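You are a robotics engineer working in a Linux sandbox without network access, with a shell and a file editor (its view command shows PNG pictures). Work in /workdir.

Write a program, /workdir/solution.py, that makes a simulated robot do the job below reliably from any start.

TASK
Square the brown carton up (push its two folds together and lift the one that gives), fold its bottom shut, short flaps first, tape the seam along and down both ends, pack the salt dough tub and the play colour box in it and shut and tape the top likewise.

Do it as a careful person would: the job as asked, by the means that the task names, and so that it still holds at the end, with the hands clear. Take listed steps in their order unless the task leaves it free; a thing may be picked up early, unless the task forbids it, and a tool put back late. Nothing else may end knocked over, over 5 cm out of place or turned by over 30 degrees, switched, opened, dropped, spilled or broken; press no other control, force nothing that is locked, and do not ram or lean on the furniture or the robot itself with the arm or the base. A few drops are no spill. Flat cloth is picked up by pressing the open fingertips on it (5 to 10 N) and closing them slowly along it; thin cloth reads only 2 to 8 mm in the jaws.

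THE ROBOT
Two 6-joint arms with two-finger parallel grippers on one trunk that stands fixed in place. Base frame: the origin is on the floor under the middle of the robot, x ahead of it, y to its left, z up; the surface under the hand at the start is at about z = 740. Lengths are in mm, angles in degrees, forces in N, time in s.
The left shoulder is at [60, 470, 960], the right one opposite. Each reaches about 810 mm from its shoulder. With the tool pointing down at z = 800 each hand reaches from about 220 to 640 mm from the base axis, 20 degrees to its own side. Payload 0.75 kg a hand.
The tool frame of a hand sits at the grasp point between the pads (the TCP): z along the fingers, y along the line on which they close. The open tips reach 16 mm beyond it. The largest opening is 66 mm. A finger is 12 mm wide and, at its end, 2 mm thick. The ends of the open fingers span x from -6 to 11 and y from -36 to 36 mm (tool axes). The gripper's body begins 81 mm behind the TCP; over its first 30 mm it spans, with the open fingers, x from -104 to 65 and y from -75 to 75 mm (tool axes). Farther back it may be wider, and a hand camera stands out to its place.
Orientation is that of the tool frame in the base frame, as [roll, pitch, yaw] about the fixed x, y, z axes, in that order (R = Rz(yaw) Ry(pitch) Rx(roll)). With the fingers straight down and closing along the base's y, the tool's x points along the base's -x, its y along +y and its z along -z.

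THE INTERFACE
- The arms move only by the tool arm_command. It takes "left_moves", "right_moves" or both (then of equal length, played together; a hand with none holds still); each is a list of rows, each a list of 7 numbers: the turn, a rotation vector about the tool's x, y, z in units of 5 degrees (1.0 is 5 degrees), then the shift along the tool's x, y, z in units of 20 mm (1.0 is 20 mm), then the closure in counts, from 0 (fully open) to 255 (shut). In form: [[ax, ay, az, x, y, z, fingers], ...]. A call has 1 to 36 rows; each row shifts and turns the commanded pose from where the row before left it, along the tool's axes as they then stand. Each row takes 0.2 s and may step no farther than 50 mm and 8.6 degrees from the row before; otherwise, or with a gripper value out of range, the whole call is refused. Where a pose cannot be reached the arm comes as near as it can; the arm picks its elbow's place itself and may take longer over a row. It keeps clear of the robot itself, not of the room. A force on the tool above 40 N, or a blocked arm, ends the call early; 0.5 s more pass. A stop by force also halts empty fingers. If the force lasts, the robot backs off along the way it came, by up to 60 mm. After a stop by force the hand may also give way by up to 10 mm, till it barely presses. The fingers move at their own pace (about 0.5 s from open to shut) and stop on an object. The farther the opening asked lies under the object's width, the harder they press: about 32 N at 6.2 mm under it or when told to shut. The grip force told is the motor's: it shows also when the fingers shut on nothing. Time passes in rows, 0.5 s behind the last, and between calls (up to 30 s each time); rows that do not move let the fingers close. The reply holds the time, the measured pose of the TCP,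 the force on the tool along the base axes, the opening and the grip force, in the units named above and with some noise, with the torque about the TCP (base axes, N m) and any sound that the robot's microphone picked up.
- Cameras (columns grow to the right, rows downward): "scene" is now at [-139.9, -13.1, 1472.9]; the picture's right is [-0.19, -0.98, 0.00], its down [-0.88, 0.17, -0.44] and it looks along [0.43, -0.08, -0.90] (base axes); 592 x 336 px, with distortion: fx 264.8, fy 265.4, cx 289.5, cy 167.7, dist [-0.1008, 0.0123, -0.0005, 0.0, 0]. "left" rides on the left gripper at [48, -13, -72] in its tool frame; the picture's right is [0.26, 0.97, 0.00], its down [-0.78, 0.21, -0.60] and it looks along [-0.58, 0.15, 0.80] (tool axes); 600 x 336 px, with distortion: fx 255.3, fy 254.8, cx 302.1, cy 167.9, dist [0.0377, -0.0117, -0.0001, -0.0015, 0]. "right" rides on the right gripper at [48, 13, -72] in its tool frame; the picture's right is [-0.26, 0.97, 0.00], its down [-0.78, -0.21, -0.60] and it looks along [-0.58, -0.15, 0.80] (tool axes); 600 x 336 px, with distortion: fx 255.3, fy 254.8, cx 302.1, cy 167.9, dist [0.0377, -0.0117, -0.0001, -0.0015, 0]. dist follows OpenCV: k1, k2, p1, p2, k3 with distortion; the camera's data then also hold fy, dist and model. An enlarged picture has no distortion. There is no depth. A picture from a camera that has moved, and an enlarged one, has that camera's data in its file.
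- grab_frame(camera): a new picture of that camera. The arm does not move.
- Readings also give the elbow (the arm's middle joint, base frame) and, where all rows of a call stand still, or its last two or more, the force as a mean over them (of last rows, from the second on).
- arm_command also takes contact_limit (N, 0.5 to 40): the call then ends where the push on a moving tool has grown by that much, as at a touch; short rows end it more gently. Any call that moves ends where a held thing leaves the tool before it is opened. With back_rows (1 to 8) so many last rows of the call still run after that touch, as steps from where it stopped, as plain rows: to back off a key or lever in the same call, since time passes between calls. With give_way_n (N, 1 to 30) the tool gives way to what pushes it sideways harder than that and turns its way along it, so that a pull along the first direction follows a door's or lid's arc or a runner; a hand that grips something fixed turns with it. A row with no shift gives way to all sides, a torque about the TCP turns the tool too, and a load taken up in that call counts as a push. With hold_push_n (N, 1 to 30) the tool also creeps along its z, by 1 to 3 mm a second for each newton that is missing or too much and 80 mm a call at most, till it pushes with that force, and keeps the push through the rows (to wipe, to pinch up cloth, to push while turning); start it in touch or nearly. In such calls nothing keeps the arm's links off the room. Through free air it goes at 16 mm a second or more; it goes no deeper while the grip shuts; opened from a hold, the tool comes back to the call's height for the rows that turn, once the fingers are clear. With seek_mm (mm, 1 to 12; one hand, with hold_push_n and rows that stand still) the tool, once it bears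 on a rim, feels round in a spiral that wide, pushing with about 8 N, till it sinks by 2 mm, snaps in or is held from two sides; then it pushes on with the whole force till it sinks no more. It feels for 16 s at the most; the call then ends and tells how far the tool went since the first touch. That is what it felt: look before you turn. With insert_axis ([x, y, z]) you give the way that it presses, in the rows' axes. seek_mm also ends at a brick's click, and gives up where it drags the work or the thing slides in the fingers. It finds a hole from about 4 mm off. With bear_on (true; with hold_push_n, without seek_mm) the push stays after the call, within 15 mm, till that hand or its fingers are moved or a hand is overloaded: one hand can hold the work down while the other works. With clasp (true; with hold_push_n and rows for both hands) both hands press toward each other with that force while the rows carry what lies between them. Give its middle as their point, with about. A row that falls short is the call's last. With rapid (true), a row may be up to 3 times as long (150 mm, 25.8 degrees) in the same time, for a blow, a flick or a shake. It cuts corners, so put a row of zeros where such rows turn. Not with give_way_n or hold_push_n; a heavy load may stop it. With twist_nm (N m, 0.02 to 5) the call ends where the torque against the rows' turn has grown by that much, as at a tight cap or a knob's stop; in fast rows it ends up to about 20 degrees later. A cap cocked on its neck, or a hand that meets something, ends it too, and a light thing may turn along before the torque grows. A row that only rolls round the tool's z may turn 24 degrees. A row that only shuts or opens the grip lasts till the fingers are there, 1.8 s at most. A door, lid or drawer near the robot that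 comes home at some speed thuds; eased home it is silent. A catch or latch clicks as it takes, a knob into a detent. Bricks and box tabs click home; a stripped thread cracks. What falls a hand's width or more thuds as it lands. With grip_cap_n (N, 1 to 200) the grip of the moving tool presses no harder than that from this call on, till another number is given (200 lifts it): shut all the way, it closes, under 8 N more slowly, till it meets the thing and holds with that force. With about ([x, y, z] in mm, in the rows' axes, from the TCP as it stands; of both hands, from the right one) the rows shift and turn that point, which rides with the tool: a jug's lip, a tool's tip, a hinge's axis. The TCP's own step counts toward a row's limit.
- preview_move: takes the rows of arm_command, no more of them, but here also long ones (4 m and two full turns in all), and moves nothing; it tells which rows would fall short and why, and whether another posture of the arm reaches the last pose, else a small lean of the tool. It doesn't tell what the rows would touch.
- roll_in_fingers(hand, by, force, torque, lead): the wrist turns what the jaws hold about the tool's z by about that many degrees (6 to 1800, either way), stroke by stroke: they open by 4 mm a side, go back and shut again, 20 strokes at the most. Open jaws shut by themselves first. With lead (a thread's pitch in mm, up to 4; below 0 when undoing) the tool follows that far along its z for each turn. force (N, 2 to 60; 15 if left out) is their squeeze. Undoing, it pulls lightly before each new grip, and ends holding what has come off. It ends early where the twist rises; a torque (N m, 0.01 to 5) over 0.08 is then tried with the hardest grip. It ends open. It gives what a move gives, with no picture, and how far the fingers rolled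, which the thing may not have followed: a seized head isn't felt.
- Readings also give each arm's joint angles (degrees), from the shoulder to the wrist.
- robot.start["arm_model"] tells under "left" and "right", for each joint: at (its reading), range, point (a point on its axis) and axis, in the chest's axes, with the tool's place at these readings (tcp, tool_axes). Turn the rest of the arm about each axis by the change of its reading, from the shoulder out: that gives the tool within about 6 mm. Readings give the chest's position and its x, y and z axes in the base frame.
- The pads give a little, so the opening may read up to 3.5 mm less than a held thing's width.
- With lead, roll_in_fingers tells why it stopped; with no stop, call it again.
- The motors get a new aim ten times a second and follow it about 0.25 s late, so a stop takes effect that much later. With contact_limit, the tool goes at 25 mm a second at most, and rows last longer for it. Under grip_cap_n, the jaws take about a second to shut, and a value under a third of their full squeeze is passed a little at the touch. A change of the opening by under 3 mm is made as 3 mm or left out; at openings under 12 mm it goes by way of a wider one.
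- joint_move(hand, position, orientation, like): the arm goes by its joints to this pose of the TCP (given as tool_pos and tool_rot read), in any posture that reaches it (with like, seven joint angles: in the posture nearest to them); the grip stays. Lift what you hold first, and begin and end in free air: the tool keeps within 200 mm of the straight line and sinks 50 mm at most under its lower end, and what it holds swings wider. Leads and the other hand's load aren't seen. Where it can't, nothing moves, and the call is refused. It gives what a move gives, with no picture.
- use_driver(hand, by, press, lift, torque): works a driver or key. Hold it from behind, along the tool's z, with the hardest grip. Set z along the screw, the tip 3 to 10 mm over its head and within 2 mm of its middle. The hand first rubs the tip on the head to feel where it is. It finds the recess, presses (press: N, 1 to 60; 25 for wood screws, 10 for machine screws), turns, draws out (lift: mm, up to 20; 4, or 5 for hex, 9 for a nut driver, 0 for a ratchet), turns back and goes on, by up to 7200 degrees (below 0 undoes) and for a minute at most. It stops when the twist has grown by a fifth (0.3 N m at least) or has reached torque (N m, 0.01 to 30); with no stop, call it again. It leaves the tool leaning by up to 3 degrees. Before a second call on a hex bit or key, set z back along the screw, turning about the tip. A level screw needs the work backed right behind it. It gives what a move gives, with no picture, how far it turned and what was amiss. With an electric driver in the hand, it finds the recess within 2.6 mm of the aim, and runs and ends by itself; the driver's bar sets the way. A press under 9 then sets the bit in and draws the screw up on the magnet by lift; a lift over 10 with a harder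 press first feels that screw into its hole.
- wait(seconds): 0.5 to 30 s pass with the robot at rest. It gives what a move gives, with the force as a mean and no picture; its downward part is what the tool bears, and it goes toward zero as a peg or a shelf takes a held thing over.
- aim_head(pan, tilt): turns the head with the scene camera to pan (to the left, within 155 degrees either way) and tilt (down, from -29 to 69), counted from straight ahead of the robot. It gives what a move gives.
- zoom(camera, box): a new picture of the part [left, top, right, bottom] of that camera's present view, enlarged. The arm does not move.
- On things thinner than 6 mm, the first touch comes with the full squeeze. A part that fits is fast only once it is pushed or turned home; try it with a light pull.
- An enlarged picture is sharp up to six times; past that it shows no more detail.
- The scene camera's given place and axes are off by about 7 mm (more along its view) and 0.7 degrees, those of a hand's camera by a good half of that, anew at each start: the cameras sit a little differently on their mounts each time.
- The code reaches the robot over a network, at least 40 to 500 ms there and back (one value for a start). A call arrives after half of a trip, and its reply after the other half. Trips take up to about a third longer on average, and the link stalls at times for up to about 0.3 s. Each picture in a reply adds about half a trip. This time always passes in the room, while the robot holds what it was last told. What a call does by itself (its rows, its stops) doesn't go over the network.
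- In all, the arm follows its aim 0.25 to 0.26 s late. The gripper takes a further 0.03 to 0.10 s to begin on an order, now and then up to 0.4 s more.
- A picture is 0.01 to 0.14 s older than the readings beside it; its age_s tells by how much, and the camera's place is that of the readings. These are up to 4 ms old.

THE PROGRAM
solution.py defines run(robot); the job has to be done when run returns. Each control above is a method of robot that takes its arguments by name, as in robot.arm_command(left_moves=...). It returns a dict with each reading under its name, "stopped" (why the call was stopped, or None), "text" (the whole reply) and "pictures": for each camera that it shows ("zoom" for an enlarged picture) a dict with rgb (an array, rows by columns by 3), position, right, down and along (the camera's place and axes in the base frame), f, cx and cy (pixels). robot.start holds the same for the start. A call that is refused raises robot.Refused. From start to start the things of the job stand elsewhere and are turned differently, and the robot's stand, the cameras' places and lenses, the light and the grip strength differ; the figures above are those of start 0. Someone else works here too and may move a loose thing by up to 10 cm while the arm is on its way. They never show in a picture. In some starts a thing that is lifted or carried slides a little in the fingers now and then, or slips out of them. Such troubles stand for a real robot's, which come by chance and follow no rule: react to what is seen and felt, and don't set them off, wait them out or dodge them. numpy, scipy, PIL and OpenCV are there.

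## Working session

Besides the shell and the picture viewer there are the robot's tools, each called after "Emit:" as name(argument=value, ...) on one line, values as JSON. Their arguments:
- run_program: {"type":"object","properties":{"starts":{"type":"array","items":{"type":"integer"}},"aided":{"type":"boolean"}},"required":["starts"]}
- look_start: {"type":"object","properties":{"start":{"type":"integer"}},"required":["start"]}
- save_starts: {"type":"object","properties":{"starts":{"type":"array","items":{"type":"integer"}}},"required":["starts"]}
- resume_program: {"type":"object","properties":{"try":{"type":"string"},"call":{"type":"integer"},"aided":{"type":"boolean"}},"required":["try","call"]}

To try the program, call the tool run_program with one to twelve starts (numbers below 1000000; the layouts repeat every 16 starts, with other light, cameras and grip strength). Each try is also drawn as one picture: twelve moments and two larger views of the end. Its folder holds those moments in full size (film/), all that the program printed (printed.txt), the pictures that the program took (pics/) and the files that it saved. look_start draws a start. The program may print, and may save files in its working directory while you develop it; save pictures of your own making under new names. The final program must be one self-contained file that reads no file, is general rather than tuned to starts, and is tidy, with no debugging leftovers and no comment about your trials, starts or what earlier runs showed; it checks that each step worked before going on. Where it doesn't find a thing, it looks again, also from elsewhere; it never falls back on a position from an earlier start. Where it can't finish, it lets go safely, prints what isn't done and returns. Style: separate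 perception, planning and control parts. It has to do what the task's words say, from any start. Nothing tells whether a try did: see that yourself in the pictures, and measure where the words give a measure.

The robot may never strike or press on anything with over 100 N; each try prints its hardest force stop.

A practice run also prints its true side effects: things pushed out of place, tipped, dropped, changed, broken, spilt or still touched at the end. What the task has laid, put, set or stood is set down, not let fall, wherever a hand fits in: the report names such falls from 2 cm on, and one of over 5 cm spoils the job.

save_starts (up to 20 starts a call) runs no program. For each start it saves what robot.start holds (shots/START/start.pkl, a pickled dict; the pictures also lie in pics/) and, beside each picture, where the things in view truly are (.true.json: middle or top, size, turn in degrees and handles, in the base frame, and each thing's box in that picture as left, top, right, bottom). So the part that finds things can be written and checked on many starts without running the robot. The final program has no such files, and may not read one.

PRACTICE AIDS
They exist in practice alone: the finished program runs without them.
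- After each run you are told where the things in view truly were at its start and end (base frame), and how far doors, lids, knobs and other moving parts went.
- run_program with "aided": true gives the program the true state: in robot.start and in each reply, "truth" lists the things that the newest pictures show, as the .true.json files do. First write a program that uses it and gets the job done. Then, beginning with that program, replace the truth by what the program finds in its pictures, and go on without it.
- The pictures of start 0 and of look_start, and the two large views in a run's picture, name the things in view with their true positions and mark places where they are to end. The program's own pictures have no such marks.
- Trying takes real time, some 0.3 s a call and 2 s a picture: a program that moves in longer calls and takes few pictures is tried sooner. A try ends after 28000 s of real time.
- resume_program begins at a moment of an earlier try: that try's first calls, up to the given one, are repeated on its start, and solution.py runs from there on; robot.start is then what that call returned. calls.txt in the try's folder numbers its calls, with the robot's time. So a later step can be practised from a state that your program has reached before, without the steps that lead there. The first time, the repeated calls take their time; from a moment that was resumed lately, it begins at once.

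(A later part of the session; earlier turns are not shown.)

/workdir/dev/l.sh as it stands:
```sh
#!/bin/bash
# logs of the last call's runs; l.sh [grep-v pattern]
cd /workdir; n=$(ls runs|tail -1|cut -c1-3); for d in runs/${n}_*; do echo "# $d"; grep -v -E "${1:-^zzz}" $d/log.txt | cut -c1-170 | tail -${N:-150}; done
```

Emit:
run_program(starts=[11,12,14,15], aided=true)

```text
start 11: the program ran to its end; ended at 1107 s after 718 calls; force stops 0; side effects: none; picture: runs/138_start11/film.png
truly, at the start (base frame, mm): brown carton middle [403.0, -195.0, 742.0], turned -90.0 degrees; salt dough tub middle [414.0, 79.0, 771.0], turned 88.0 degrees; brown carton inside top [361.0, -195.0, 813.0], turned -90.0 degrees; play colour box middle [519.0, -40.0, 765.0], turned -175.0 degrees; brown carton back wall middle [403.0, -335.0, 751.0], turned to 178.0 degrees (shut 90.0, open 0.0); brown carton back top flap middle [487.0, -335.0, 751.0], turned to 0.0 degrees (shut 90.0, open 0.0); brown carton back bottom flap middle [319.0, -335.0, 751.0], turned to 0.0 degrees (shut 90.0, open 0.0); brown carton left wall middle [403.0, -165.0, 748.0], turned to 2.0 degrees (shut 90.0, open 0.0); brown carton front top flap middle [487.0, -195.0, 742.0], turned to 0.0 degrees (shut 90.0, open 0.0); brown carton front bottom flap middle [319.0, -195.0, 742.0], turned to 0.0 degrees (shut 90.0, open 0.0); brown carton left top flap middle [483.0, -165.0, 748.0], turned to 0.0 degrees (shut 90.0, open 0.0); brown carton left bottom flap middle [323.0, -165.0, 748.0], turned to 0.0 degrees (shut 90.0, open 0.0); noodle die middle [328.0, 250.0, 747.0], turned 90.0 degrees; pin cap middle [423.0, 250.0, 749.0], turned 90.0 degrees; red tape gun middle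 [442.0, -571.0, 769.0], turned 10.0 degrees; press piston middle [528.0, 245.0, 777.0], turned 90.0 degrees
truly, at the end (base frame, mm): brown carton middle [395.0, -66.0, 790.0], turned -47.0 degrees; play colour box middle [361.0, -109.0, 770.0], turned 42.0 degrees; star die middle [338.0, 340.0, 747.0], turned 90.0 degrees; lever knob middle [433.0, 340.0, 757.0], turned 90.0 degrees; noodle die middle [328.0, 250.0, 747.0], turned 90.0 degrees; pin cap middle [423.0, 250.0, 749.0], turned 90.0 degrees; brown carton right top flap middle [388.0, -165.0, 834.0], turned to 89.9 degrees (shut 90.0, open 0.0); brown carton back top flap middle [319.0, -142.0, 838.0], turned to 90.1 degrees (shut 90.0, open 0.0); press barrel middle [538.0, 335.0, 775.0], turned 90.0 degrees; press stand middle [486.0, 465.0, 837.0], turned -90.0 degrees; brown carton right wall middle [413.0, -191.0, 790.0], turned to 88.2 degrees (shut 90.0, open 0.0); brown carton back wall middle [293.0, -167.0, 790.0], turned to 91.8 degrees (shut 90.0, open 0.0); press piston middle [528.0, 245.0, 777.0], turned 90.0 degrees; red tape gun middle [450.0, -569.0, 769.0], turned 9.0 degrees; pivot pin middle [443.0, 595.0, 780.0], turned 90.0 degrees; brown carton front top flap middle [369.0, -90.0, 838.0], turned to 90.3 degrees (shut 90.0, open 0.0)
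truly, parts that move: brown carton back wall turns from 90 (shut) to 0 (open) degrees: 178 at the start, 45 to 178 on the way, 91.8 at the end; brown carton back top flap turns from 90 (shut) to 0 (open) degrees: 0 at the start, -0.6 to 90.4 on the way, 90.1 at the end; brown carton back bottom flap turns from 90 (shut) to 0 (open) degrees: 0 at the start, -10.7 to 90.4 on the way, 90 at the end; brown carton left wall turns from 90 (shut) to 0 (open) degrees: 2 at the start, 2 to 135 on the way, 88.2 at the end; brown carton front top flap turns from 90 (shut) to 0 (open) degrees: 0 at the start, -2.3 to 90.3 on the way, 90.3 at the end; brown carton front bottom flap turns from 90 (shut) to 0 (open) degrees: 0 at the start, -1.3 to 90.4 on the way, 90 at the end; brown carton left top flap turns from 90 (shut) to 0 (open) degrees: 0 at the start, -0.6 to 95 on the way, 89.9 at the end; brown carton left bottom flap turns from 90 (shut) to 0 (open) degrees: 0 at the start, -1 to 94.7 on the way, 89.7 at the end

start 12: the program ran to its end; ended at 767 s after 519 calls; force stops 1, the hardest at 44 N; side effects: parcel back bottom is still touched; picture: runs/138_start12/film.png
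truly, at the start (base frame, mm): brown carton middle [403.0, 5.0, 742.0], turned -90.0 degrees; salt dough tub middle [442.0, 196.0, 771.0], turned 13.0 degrees; brown carton inside top [361.0, 5.0, 813.0], turned -90.0 degrees; play colour box middle [466.0, 296.0, 765.0], turned -91.0 degrees; brown carton back bottom flap middle [319.0, -135.0, 751.0], turned to 0.0 degrees (shut 90.0, open 0.0); brown carton back wall middle [403.0, -135.0, 751.0], turned to 178.0 degrees (shut 90.0, open 0.0); brown carton front bottom flap middle [319.0, 5.0, 742.0], turned to 0.0 degrees (shut 90.0, open 0.0); brown carton left bottom flap middle [323.0, 35.0, 748.0], turned to 0.0 degrees (shut 90.0, open 0.0); brown carton back top flap middle [487.0, -135.0, 751.0], turned to 0.0 degrees (shut 90.0, open 0.0); brown carton left wall middle [403.0, 35.0, 748.0], turned to 2.0 degrees (shut 90.0, open 0.0); brown carton front top flap middle [487.0, 5.0, 742.0], turned to 0.0 degrees (shut 90.0, open 0.0); brown carton left top flap middle [483.0, 35.0, 748.0], turned to 0.0 degrees (shut 90.0, open 0.0); pin cap middle [423.0, 450.0, 749.0], turned 90.0 degrees; press piston middle [528.0, 445.0, 777.0], turned 90.0 degrees; noodle die middle [328.0, 450.0, 747.0], turned 90.0 degrees; red tape gun middle [442.0, -371.0, 769.0], turned 10.0 degrees
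truly, at the end (base frame, mm): brown carton middle [331.0, -416.0, 776.0], turned -133.0 degrees; play colour box middle [272.0, -407.0, 799.0], turned -50.0 degrees; brown carton back top flap middle [303.0, -382.0, 935.0], turned to 1.0 degrees (shut 90.0, open 0.0); brown carton left top flap middle [379.0, -356.0, 874.0], turned to 52.5 degrees (shut 90.0, open 0.0); brown carton back wall middle [260.0, -341.0, 876.0], turned to 87.4 degrees (shut 90.0, open 0.0); brown carton right top flap middle [279.0, -456.0, 865.0], turned to 70.9 degrees (shut 90.0, open 0.0); brown carton front top flap middle [374.0, -456.0, 836.0], turned to 0.3 degrees (shut 90.0, open 0.0); brown carton left wall middle [365.0, -304.0, 826.0], turned to 92.6 degrees (shut 90.0, open 0.0); brown carton back bottom flap middle [254.0, -336.0, 816.0], turned to 89.9 degrees (shut 90.0, open 0.0); brown carton right wall middle [226.0, -453.0, 826.0], turned to 92.6 degrees (shut 90.0, open 0.0); brown carton front bottom flap middle [288.0, -376.0, 766.0], turned to 90.0 degrees (shut 90.0, open 0.0); noodle die middle [328.0, 450.0, 747.0], turned 90.0 degrees; red tape gun middle [458.0, -396.0, 769.0], turned 22.0 degrees; pin cap middle [423.0, 450.0, 749.0], turned 90.0 degrees; star die middle [338.0, 540.0, 747.0], turned 90.0 degrees; press piston middle [528.0, 445.0, 777.0], turned 90.0 degrees
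truly, parts that move: brown carton back bottom flap turns from 90 (shut) to 0 (open) degrees: 0 at the start, -10.2 to 90.3 on the way, 89.9 at the end; brown carton back wall turns from 90 (shut) to 0 (open) degrees: 178 at the start, 45 to 178 on the way, 87.4 at the end; brown carton front bottom flap turns from 90 (shut) to 0 (open) degrees: 0 at the start, -1.4 to 90.4 on the way, 90 at the end; brown carton left bottom flap turns from 90 (shut) to 0 (open) degrees: 0 at the start, -0.8 to 93.2 on the way, 89.7 at the end; brown carton back top flap turns from 90 (shut) to 0 (open) degrees: 0 at the start, -1.4 to 19.9 on the way, 1 at the end; brown carton left wall turns from 90 (shut) to 0 (open) degrees: 2 at the start, 2 to 135 on the way, 92.6 at the end; brown carton front top flap turns from 90 (shut) to 0 (open) degrees: 0 at the start, -1.2 to 5.1 on the way, 0.3 at the end; brown carton left top flap turns from 90 (shut) to 0 (open) degrees: 0 at the start, -0.7 to 90.4 on the way, 52.5 at the end

start 14: the program ran to its end; ended at 1303 s after 643 calls; force stops 0; side effects: none; picture: runs/138_start14/film.png
truly, at the start (base frame, mm): salt dough tub middle [338.0, 45.0, 771.0], turned -177.0 degrees; brown carton inside top [455.0, -121.0, 813.0], turned -139.0 degrees; play colour box middle [340.0, 219.0, 765.0], turned -21.0 degrees; brown carton back bottom flap middle [321.0, -180.0, 751.0], turned to 0.0 degrees (shut 90.0, open 0.0); brown carton back wall middle [376.0, -244.0, 751.0], turned to 178.0 degrees (shut 90.0, open 0.0); brown carton left bottom flap middle [453.0, -72.0, 748.0], turned to 0.0 degrees (shut 90.0, open 0.0); brown carton front bottom flap middle [427.0, -89.0, 742.0], turned to 0.0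 degrees (shut 90.0, open 0.0); brown carton back top flap middle [431.0, -307.0, 751.0], turned to 0.0 degrees (shut 90.0, open 0.0); noodle die middle [328.0, 350.0, 747.0], turned 90.0 degrees; pin cap middle [423.0, 350.0, 749.0], turned 90.0 degrees; brown carton left wall middle [505.0, -133.0, 748.0], turned to 2.0 degrees (shut 90.0, open 0.0); press piston middle [528.0, 345.0, 777.0], turned 90.0 degrees; brown carton front top flap middle [537.0, -216.0, 742.0], turned to 0.0 degrees (shut 90.0, open 0.0); brown carton left top flap middle [557.0, -193.0, 748.0], turned to 0.0 degrees (shut 90.0, open 0.0); star die middle [338.0, 440.0, 747.0], turned 90.0 degrees; red tape gun middle [469.0, -436.0, 769.0], turned -1.0 degrees
truly, at the end (base frame, mm): brown carton middle [392.0, -69.0, 790.0], turned -45.0 degrees; play colour box middle [351.0, -116.0, 770.0], turned 46.0 degrees; noodle die middle [328.0, 350.0, 747.0], turned 90.0 degrees; pin cap middle [423.0, 350.0, 749.0], turned 90.0 degrees; star die middle [338.0, 440.0, 747.0], turned 90.0 degrees; lever knob middle [433.0, 440.0, 757.0], turned 90.0 degrees; red tape gun middle [470.0, -435.0, 769.0], turned -3.0 degrees; brown carton right top flap middle [387.0, -166.0, 834.0], turned to 90.0 degrees (shut 90.0, open 0.0); press piston middle [528.0, 345.0, 777.0], turned 90.0 degrees; brown carton back top flap middle [314.0, -144.0, 838.0], turned to 90.2 degrees (shut 90.0, open 0.0); brown carton right wall middle [411.0, -192.0, 790.0], turned to 90.5 degrees (shut 90.0, open 0.0); brown carton back wall middle [288.0, -169.0, 790.0], turned to 89.5 degrees (shut 90.0, open 0.0); press barrel middle [538.0, 435.0, 775.0], turned 90.0 degrees; brown carton front top flap middle [366.0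, -94.0, 838.0], turned to 90.3 degrees (shut 90.0, open 0.0); press stand middle [486.0, 565.0, 837.0], turned -90.0 degrees; brown carton left top flap middle [293.0, -72.0, 834.0], turned to 90.0 degrees (shut 90.0, open 0.0)
truly, parts that move: brown carton back bottom flap turns from 90 (shut) to 0 (open) degrees: 0 at the start, -9.9 to 90.4 on the way, 90 at the end; brown carton back wall turns from 90 (shut) to 0 (open) degrees: 178 at the start, 45 to 178 on the way, 89.5 at the end; brown carton left bottom flap turns from 90 (shut) to 0 (open) degrees: 0 at the start, -1.1 to 94.9 on the way, 89.7 at the end; brown carton front bottom flap turns from 90 (shut) to 0 (open) degrees: 0 at the start, -2 to 90.4 on the way, 90 at the end; brown carton back top flap turns from 90 (shut) to 0 (open) degrees: 0 at the start, -1 to 90.3 on the way, 90.2 at the end; brown carton left wall turns from 90 (shut) to 0 (open) degrees: 2 at the start, 2 to 135 on the way, 90.5 at the end; brown carton front top flap turns from 90 (shut) to 0 (open) degrees: 0 at the start, -1.8 to 90.3 on the way, 90.3 at the end; brown carton left top flap turns from 90 (shut) to 0 (open) degrees: 0 at the start, -0.7 to 97.3 on the way, 90 at the end

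start 15: the program ran to its end; ended at 982 s after 639 calls; force stops 0; side effects: none; picture: runs/138_start15/film.png
truly, at the start (base frame, mm): salt dough tub middle [492.0, 74.0, 771.0], turned 126.0 degrees; brown carton inside top [471.0, -100.0, 813.0], turned -101.0 degrees; play colour box middle [373.0, 150.0, 765.0], turned -126.0 degrees; brown carton back bottom flap middle [404.0, -230.0, 751.0], turned to 0.0 degrees (shut 90.0, open 0.0); brown carton left bottom flap middle [439.0, -64.0, 748.0], turned to 0.0 degrees (shut 90.0, open 0.0); brown carton back wall middle [486.0, -246.0, 751.0], turned to 178.0 degrees (shut 90.0, open 0.0); noodle die middle [378.0, 350.0, 747.0], turned 90.0 degrees; brown carton front bottom flap middle [430.0, -93.0, 742.0], turned to 0.0 degrees (shut 90.0, open 0.0); pin cap middle [473.0, 350.0, 749.0], turned 90.0 degrees; brown carton left wall middle [518.0, -79.0, 748.0], turned to 2.0 degrees (shut 90.0, open 0.0); red tape gun middle [473.0, -427.0, 769.0], turned 20.0 degrees; brown carton back top flap middle [568.0, -262.0, 751.0], turned to 0.0 degrees (shut 90.0, open 0.0); press piston middle [578.0, 345.0, 777.0], turned 90.0 degrees; star die middle [388.0, 440.0, 747.0], turned 90.0 degrees; brown carton front top flap middle [595.0, -124.0, 742.0], turned to 0.0 degrees (shut 90.0, open 0.0); brown carton left top flap middle [597.0, -94.0, 748.0], turned to 0.0 degrees (shut 90.0, open 0.0)
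truly, at the end (base frame, mm): brown carton middle [416.0, -66.0, 790.0], turned -47.0 degrees; play colour box middle [378.0, -111.0, 770.0], turned 42.0 degrees; noodle die middle [378.0, 350.0, 747.0], turned 90.0 degrees; star die middle [388.0, 440.0, 747.0], turned 90.0 degrees; red tape gun middle [477.0, -426.0, 769.0], turned 19.0 degrees; pin cap middle [473.0, 350.0, 749.0], turned 90.0 degrees; brown carton right top flap middle [410.0, -166.0, 834.0], turned to 90.0 degrees (shut 90.0, open 0.0); lever knob middle [483.0, 440.0, 757.0], turned 90.0 degrees; brown carton back top flap middle [340.0, -143.0, 838.0], turned to 90.1 degrees (shut 90.0, open 0.0); brown carton back wall middle [314.0, -168.0, 790.0], turned to 91.5 degrees (shut 90.0, open 0.0); brown carton right wall middle [435.0, -191.0, 790.0], turned to 88.5 degrees (shut 90.0, open 0.0); press piston middle [578.0, 345.0, 777.0], turned 90.0 degrees; press barrel middle [588.0, 435.0, 775.0], turned 90.0 degrees; brown carton front top flap middle [390.0, -91.0, 838.0], turned to 90.3 degrees (shut 90.0, open 0.0); brown carton right bottom flap middle [410.0, -166.0, 745.0], turned to 89.7 degrees (shut 90.0, open 0.0); brown carton left top flap middle [320.0, -68.0, 834.0], turned to 90.0 degrees (shut 90.0, open 0.0)
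truly, parts that move: brown carton back bottom flap turns from 90 (shut) to 0 (open) degrees: 0 at the start, -10.4 to 90.4 on the way, 90 at the end; brown carton left bottom flap turns from 90 (shut) to 0 (open) degrees: 0 at the start, -1.3 to 100.2 on the way, 89.7 at the end; brown carton back wall turns from 90 (shut) to 0 (open) degrees: 178 at the start, 45 to 178 on the way, 91.5 at the end; brown carton front bottom flap turns from 90 (shut) to 0 (open) degrees: 0 at the start, -1.4 to 90.4 on the way, 90 at the end; brown carton left wall turns from 90 (shut) to 0 (open) degrees: 2 at the start, 2 to 135 on the way, 88.5 at the end; brown carton back top flap turns from 90 (shut) to 0 (open) degrees: 0 at the start, -1.4 to 90.3 on the way, 90.1 at the end; brown carton front top flap turns from 90 (shut) to 0 (open) degrees: 0 at the start, -2.6 to 90.3 on the way, 90.3 at the end; brown carton left top flap turns from 90 (shut) to 0 (open) degrees: 0 at the start, -0.9 to 90 on the way, 90 at the end
```

```bash
cd /workdir; N=60 dev/l.sh '^   ! |^   T  | see |held|G true|== ck [1-4] |fit carton|T short|T back'
```

```text
# runs/138_start11
stations [400. -80.] [ 350. -115.] [345.  30.] edge 232.0
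   133 fit tube [406.  -81.6  -0.   -2.9] ('true', array([406., -82.,  -1.]))
   159 lift_fold 2 6 -> NO
   164 fit tube [402.8 -83.    1.   -5. ] ('true', array([404., -84.,  -1.]))
   189 lift_fold 2 5 -> NO
   194 fit tube [400.5 -83.3   1.4  -4.3] ('true', array([401., -84.,   0.]))
   217 lift_fold 2 7.5 -> up
   234 fit tube [400.1 -80.5   1.6  91.8] ('true', array([400., -80.,   2.]))
== ck 5 call 235 t=318
== ck 6 call 250 t=347
== ck 7 call 323 t=459
   385 lay_tape True [(160, 90)]
   399 taped True
   T taped [ 340 -114  859  136]  t90
== ck 8 call 400 t=602
   451 taped False
   T taped [ 351 -112  790   94]  t90
== ck 9 call 453 t=677
   487 inside True (array([ 56.1, -16.8, -11. ]), 0)
== ck 10 call 488 t=737
   525 inside True (array([-10.9, -16.1, -20. ]), 5)
== ck 11 call 526 t=793
== ck 12 call 539 t=815
== ck 13 call 615 t=929
   703 lay_tape True [(-115, 30), (99, 10), (160, 90)]
   717 taped True
   T taped [ 343 -115  790  133]  t90
== ck 14 call 718 t=1106
DONE 1106.5
# runs/138_start12
stations [400.    8.4] [ 350. -115.] [345.  30.] edge 236.0
   84 fit tube [406.4   3.6   1.   -5.7] ('true', array([403.,   5.,   0.]))
   106 lift_fold 2 6 -> up
   123 fit tube [405.4   1.4   1.1  92.4] ('true', array([403.,   5.,   2.]))
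== ck 5 call 124 t=160
== ck 6 call 140 t=189
== ck 7 call 214 t=301
   275 lay_tape True [(160, 90)]
   289 taped True
   T taped [ 339 -115  859  137]  t90
== ck 8 call 290 t=436
   369 taped False
   T taped [340 -18 790  93]  t90
== ck 9 call 371 t=547
   409 inside True (array([ 37.3, -19.7, -11. ]), 0)
== ck 10 call 410 t=600
   438 inside True (array([-40.8,  -7.3, -18. ]), 0)
== ck 11 call 439 t=642
== ck 12 call 450 t=663
   507 BACK OFF ('fold_long_flaps:1843', ('stopped in row 2 (right hand): the force on the tool passed its limit at 44 N (the 
   513 BACK OFF ('fold_long_flaps:1843', ('stopped in row 2 (right hand): the force on the tool passed its limit at 44 N (the 
CRASH Failed('the carton is not to be seen standing') [('<lambda>', 2254), ('fold_flaps', 1887), ('persist', 1438), ('attempt', 1883), ('see_carton', 2188)]
   T crash [ 279 -367  776   47] ltf=52 rtf=71 t46
# runs/138_start14
stations [400.  -61.1] [ 350. -115.] [345.  30.] edge 232.0
   137 fit tube [398.7 -57.9   1.8  -3.8] ('true', array([399., -60.,   0.]))
   161 lift_fold 2 6 -> up
   178 fit tube [398.4 -55.8   1.3  93.2] ('true', array([400., -55.,   1.]))
== ck 5 call 179 t=340
== ck 6 call 195 t=376
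== ck 7 call 269 t=523
   338 lay_tape True [(160, 90)]
   352 taped True
   T taped [ 345 -123  859  137]  t90
== ck 8 call 353 t=708
   404 taped False
   T taped [ 342 -131  790   90]  t90
== ck 9 call 406 t=806
   443 inside True (array([ 62. , -15.8, -11. ]), 0)
== ck 10 call 444 t=885
   482 inside True (array([ -7. ,  -9.8, -20. ]), 5)
== ck 11 call 483 t=960
== ck 12 call 497 t=990
== ck 13 call 568 t=1134
   628 lay_tape True [(-107, 30), (95, 7), (160, 90)]
   642 taped True
   T taped [ 341 -120  790  135]  t90
== ck 14 call 643 t=1303
DONE 1303.2
# runs/138_start15
stations [400.  -39.8] [ 368. -115.] [363.  30.] edge 280.0
   113 fit tube [404.7 -38.9   0.4  -5.3] ('true', array([408., -40.,   0.]))
   137 lift_fold 2 6 -> up
   154 fit tube [402.  -39.6   0.7  93.5] ('true', array([408., -37.,   1.]))
== ck 5 call 155 t=215
== ck 6 call 167 t=241
== ck 7 call 242 t=355
   310 lay_tape True [(160, 90)]
   324 taped True
   T taped [ 361 -113  859  133]  t90
== ck 8 call 325 t=500
   377 taped False
   T taped [365 -78 790  90]  t90
== ck 9 call 379 t=576
   417 inside True (array([ 56. , -15.8, -11. ]), 0)
== ck 10 call 418 t=631
   426 BACK OFF ('check_hold:1559', ('the play colour box is not in the hand',))
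   433 inside False (array([180. , -13.6, -25. ]), 0)
   466 inside True (array([ -8.1, -13. , -20. ]), 5)
== ck 11 call 467 t=700
== ck 12 call 479 t=721
== ck 13 call 557 t=838
   624 lay_tape True [(98, 8), (160, 90)]
   638 taped True
   T taped [ 364 -115  790  133]  t90
== ck 14 call 639 t=982
DONE 981.6
```

```bash
cd /workdir; ls; wc -l src/*
```

```text
__pycache__
bak
dev
pics
runs
shots
solution.py
src
start0
view
   180 src/a_base.py
   217 src/b_control.py
   140 src/c_calibration.py
    90 src/d_things.py
   340 src/e_sight.py
   444 src/g_plan.py
   843 src/h_job.py
    13 src/z_run.py
  2267 total
```

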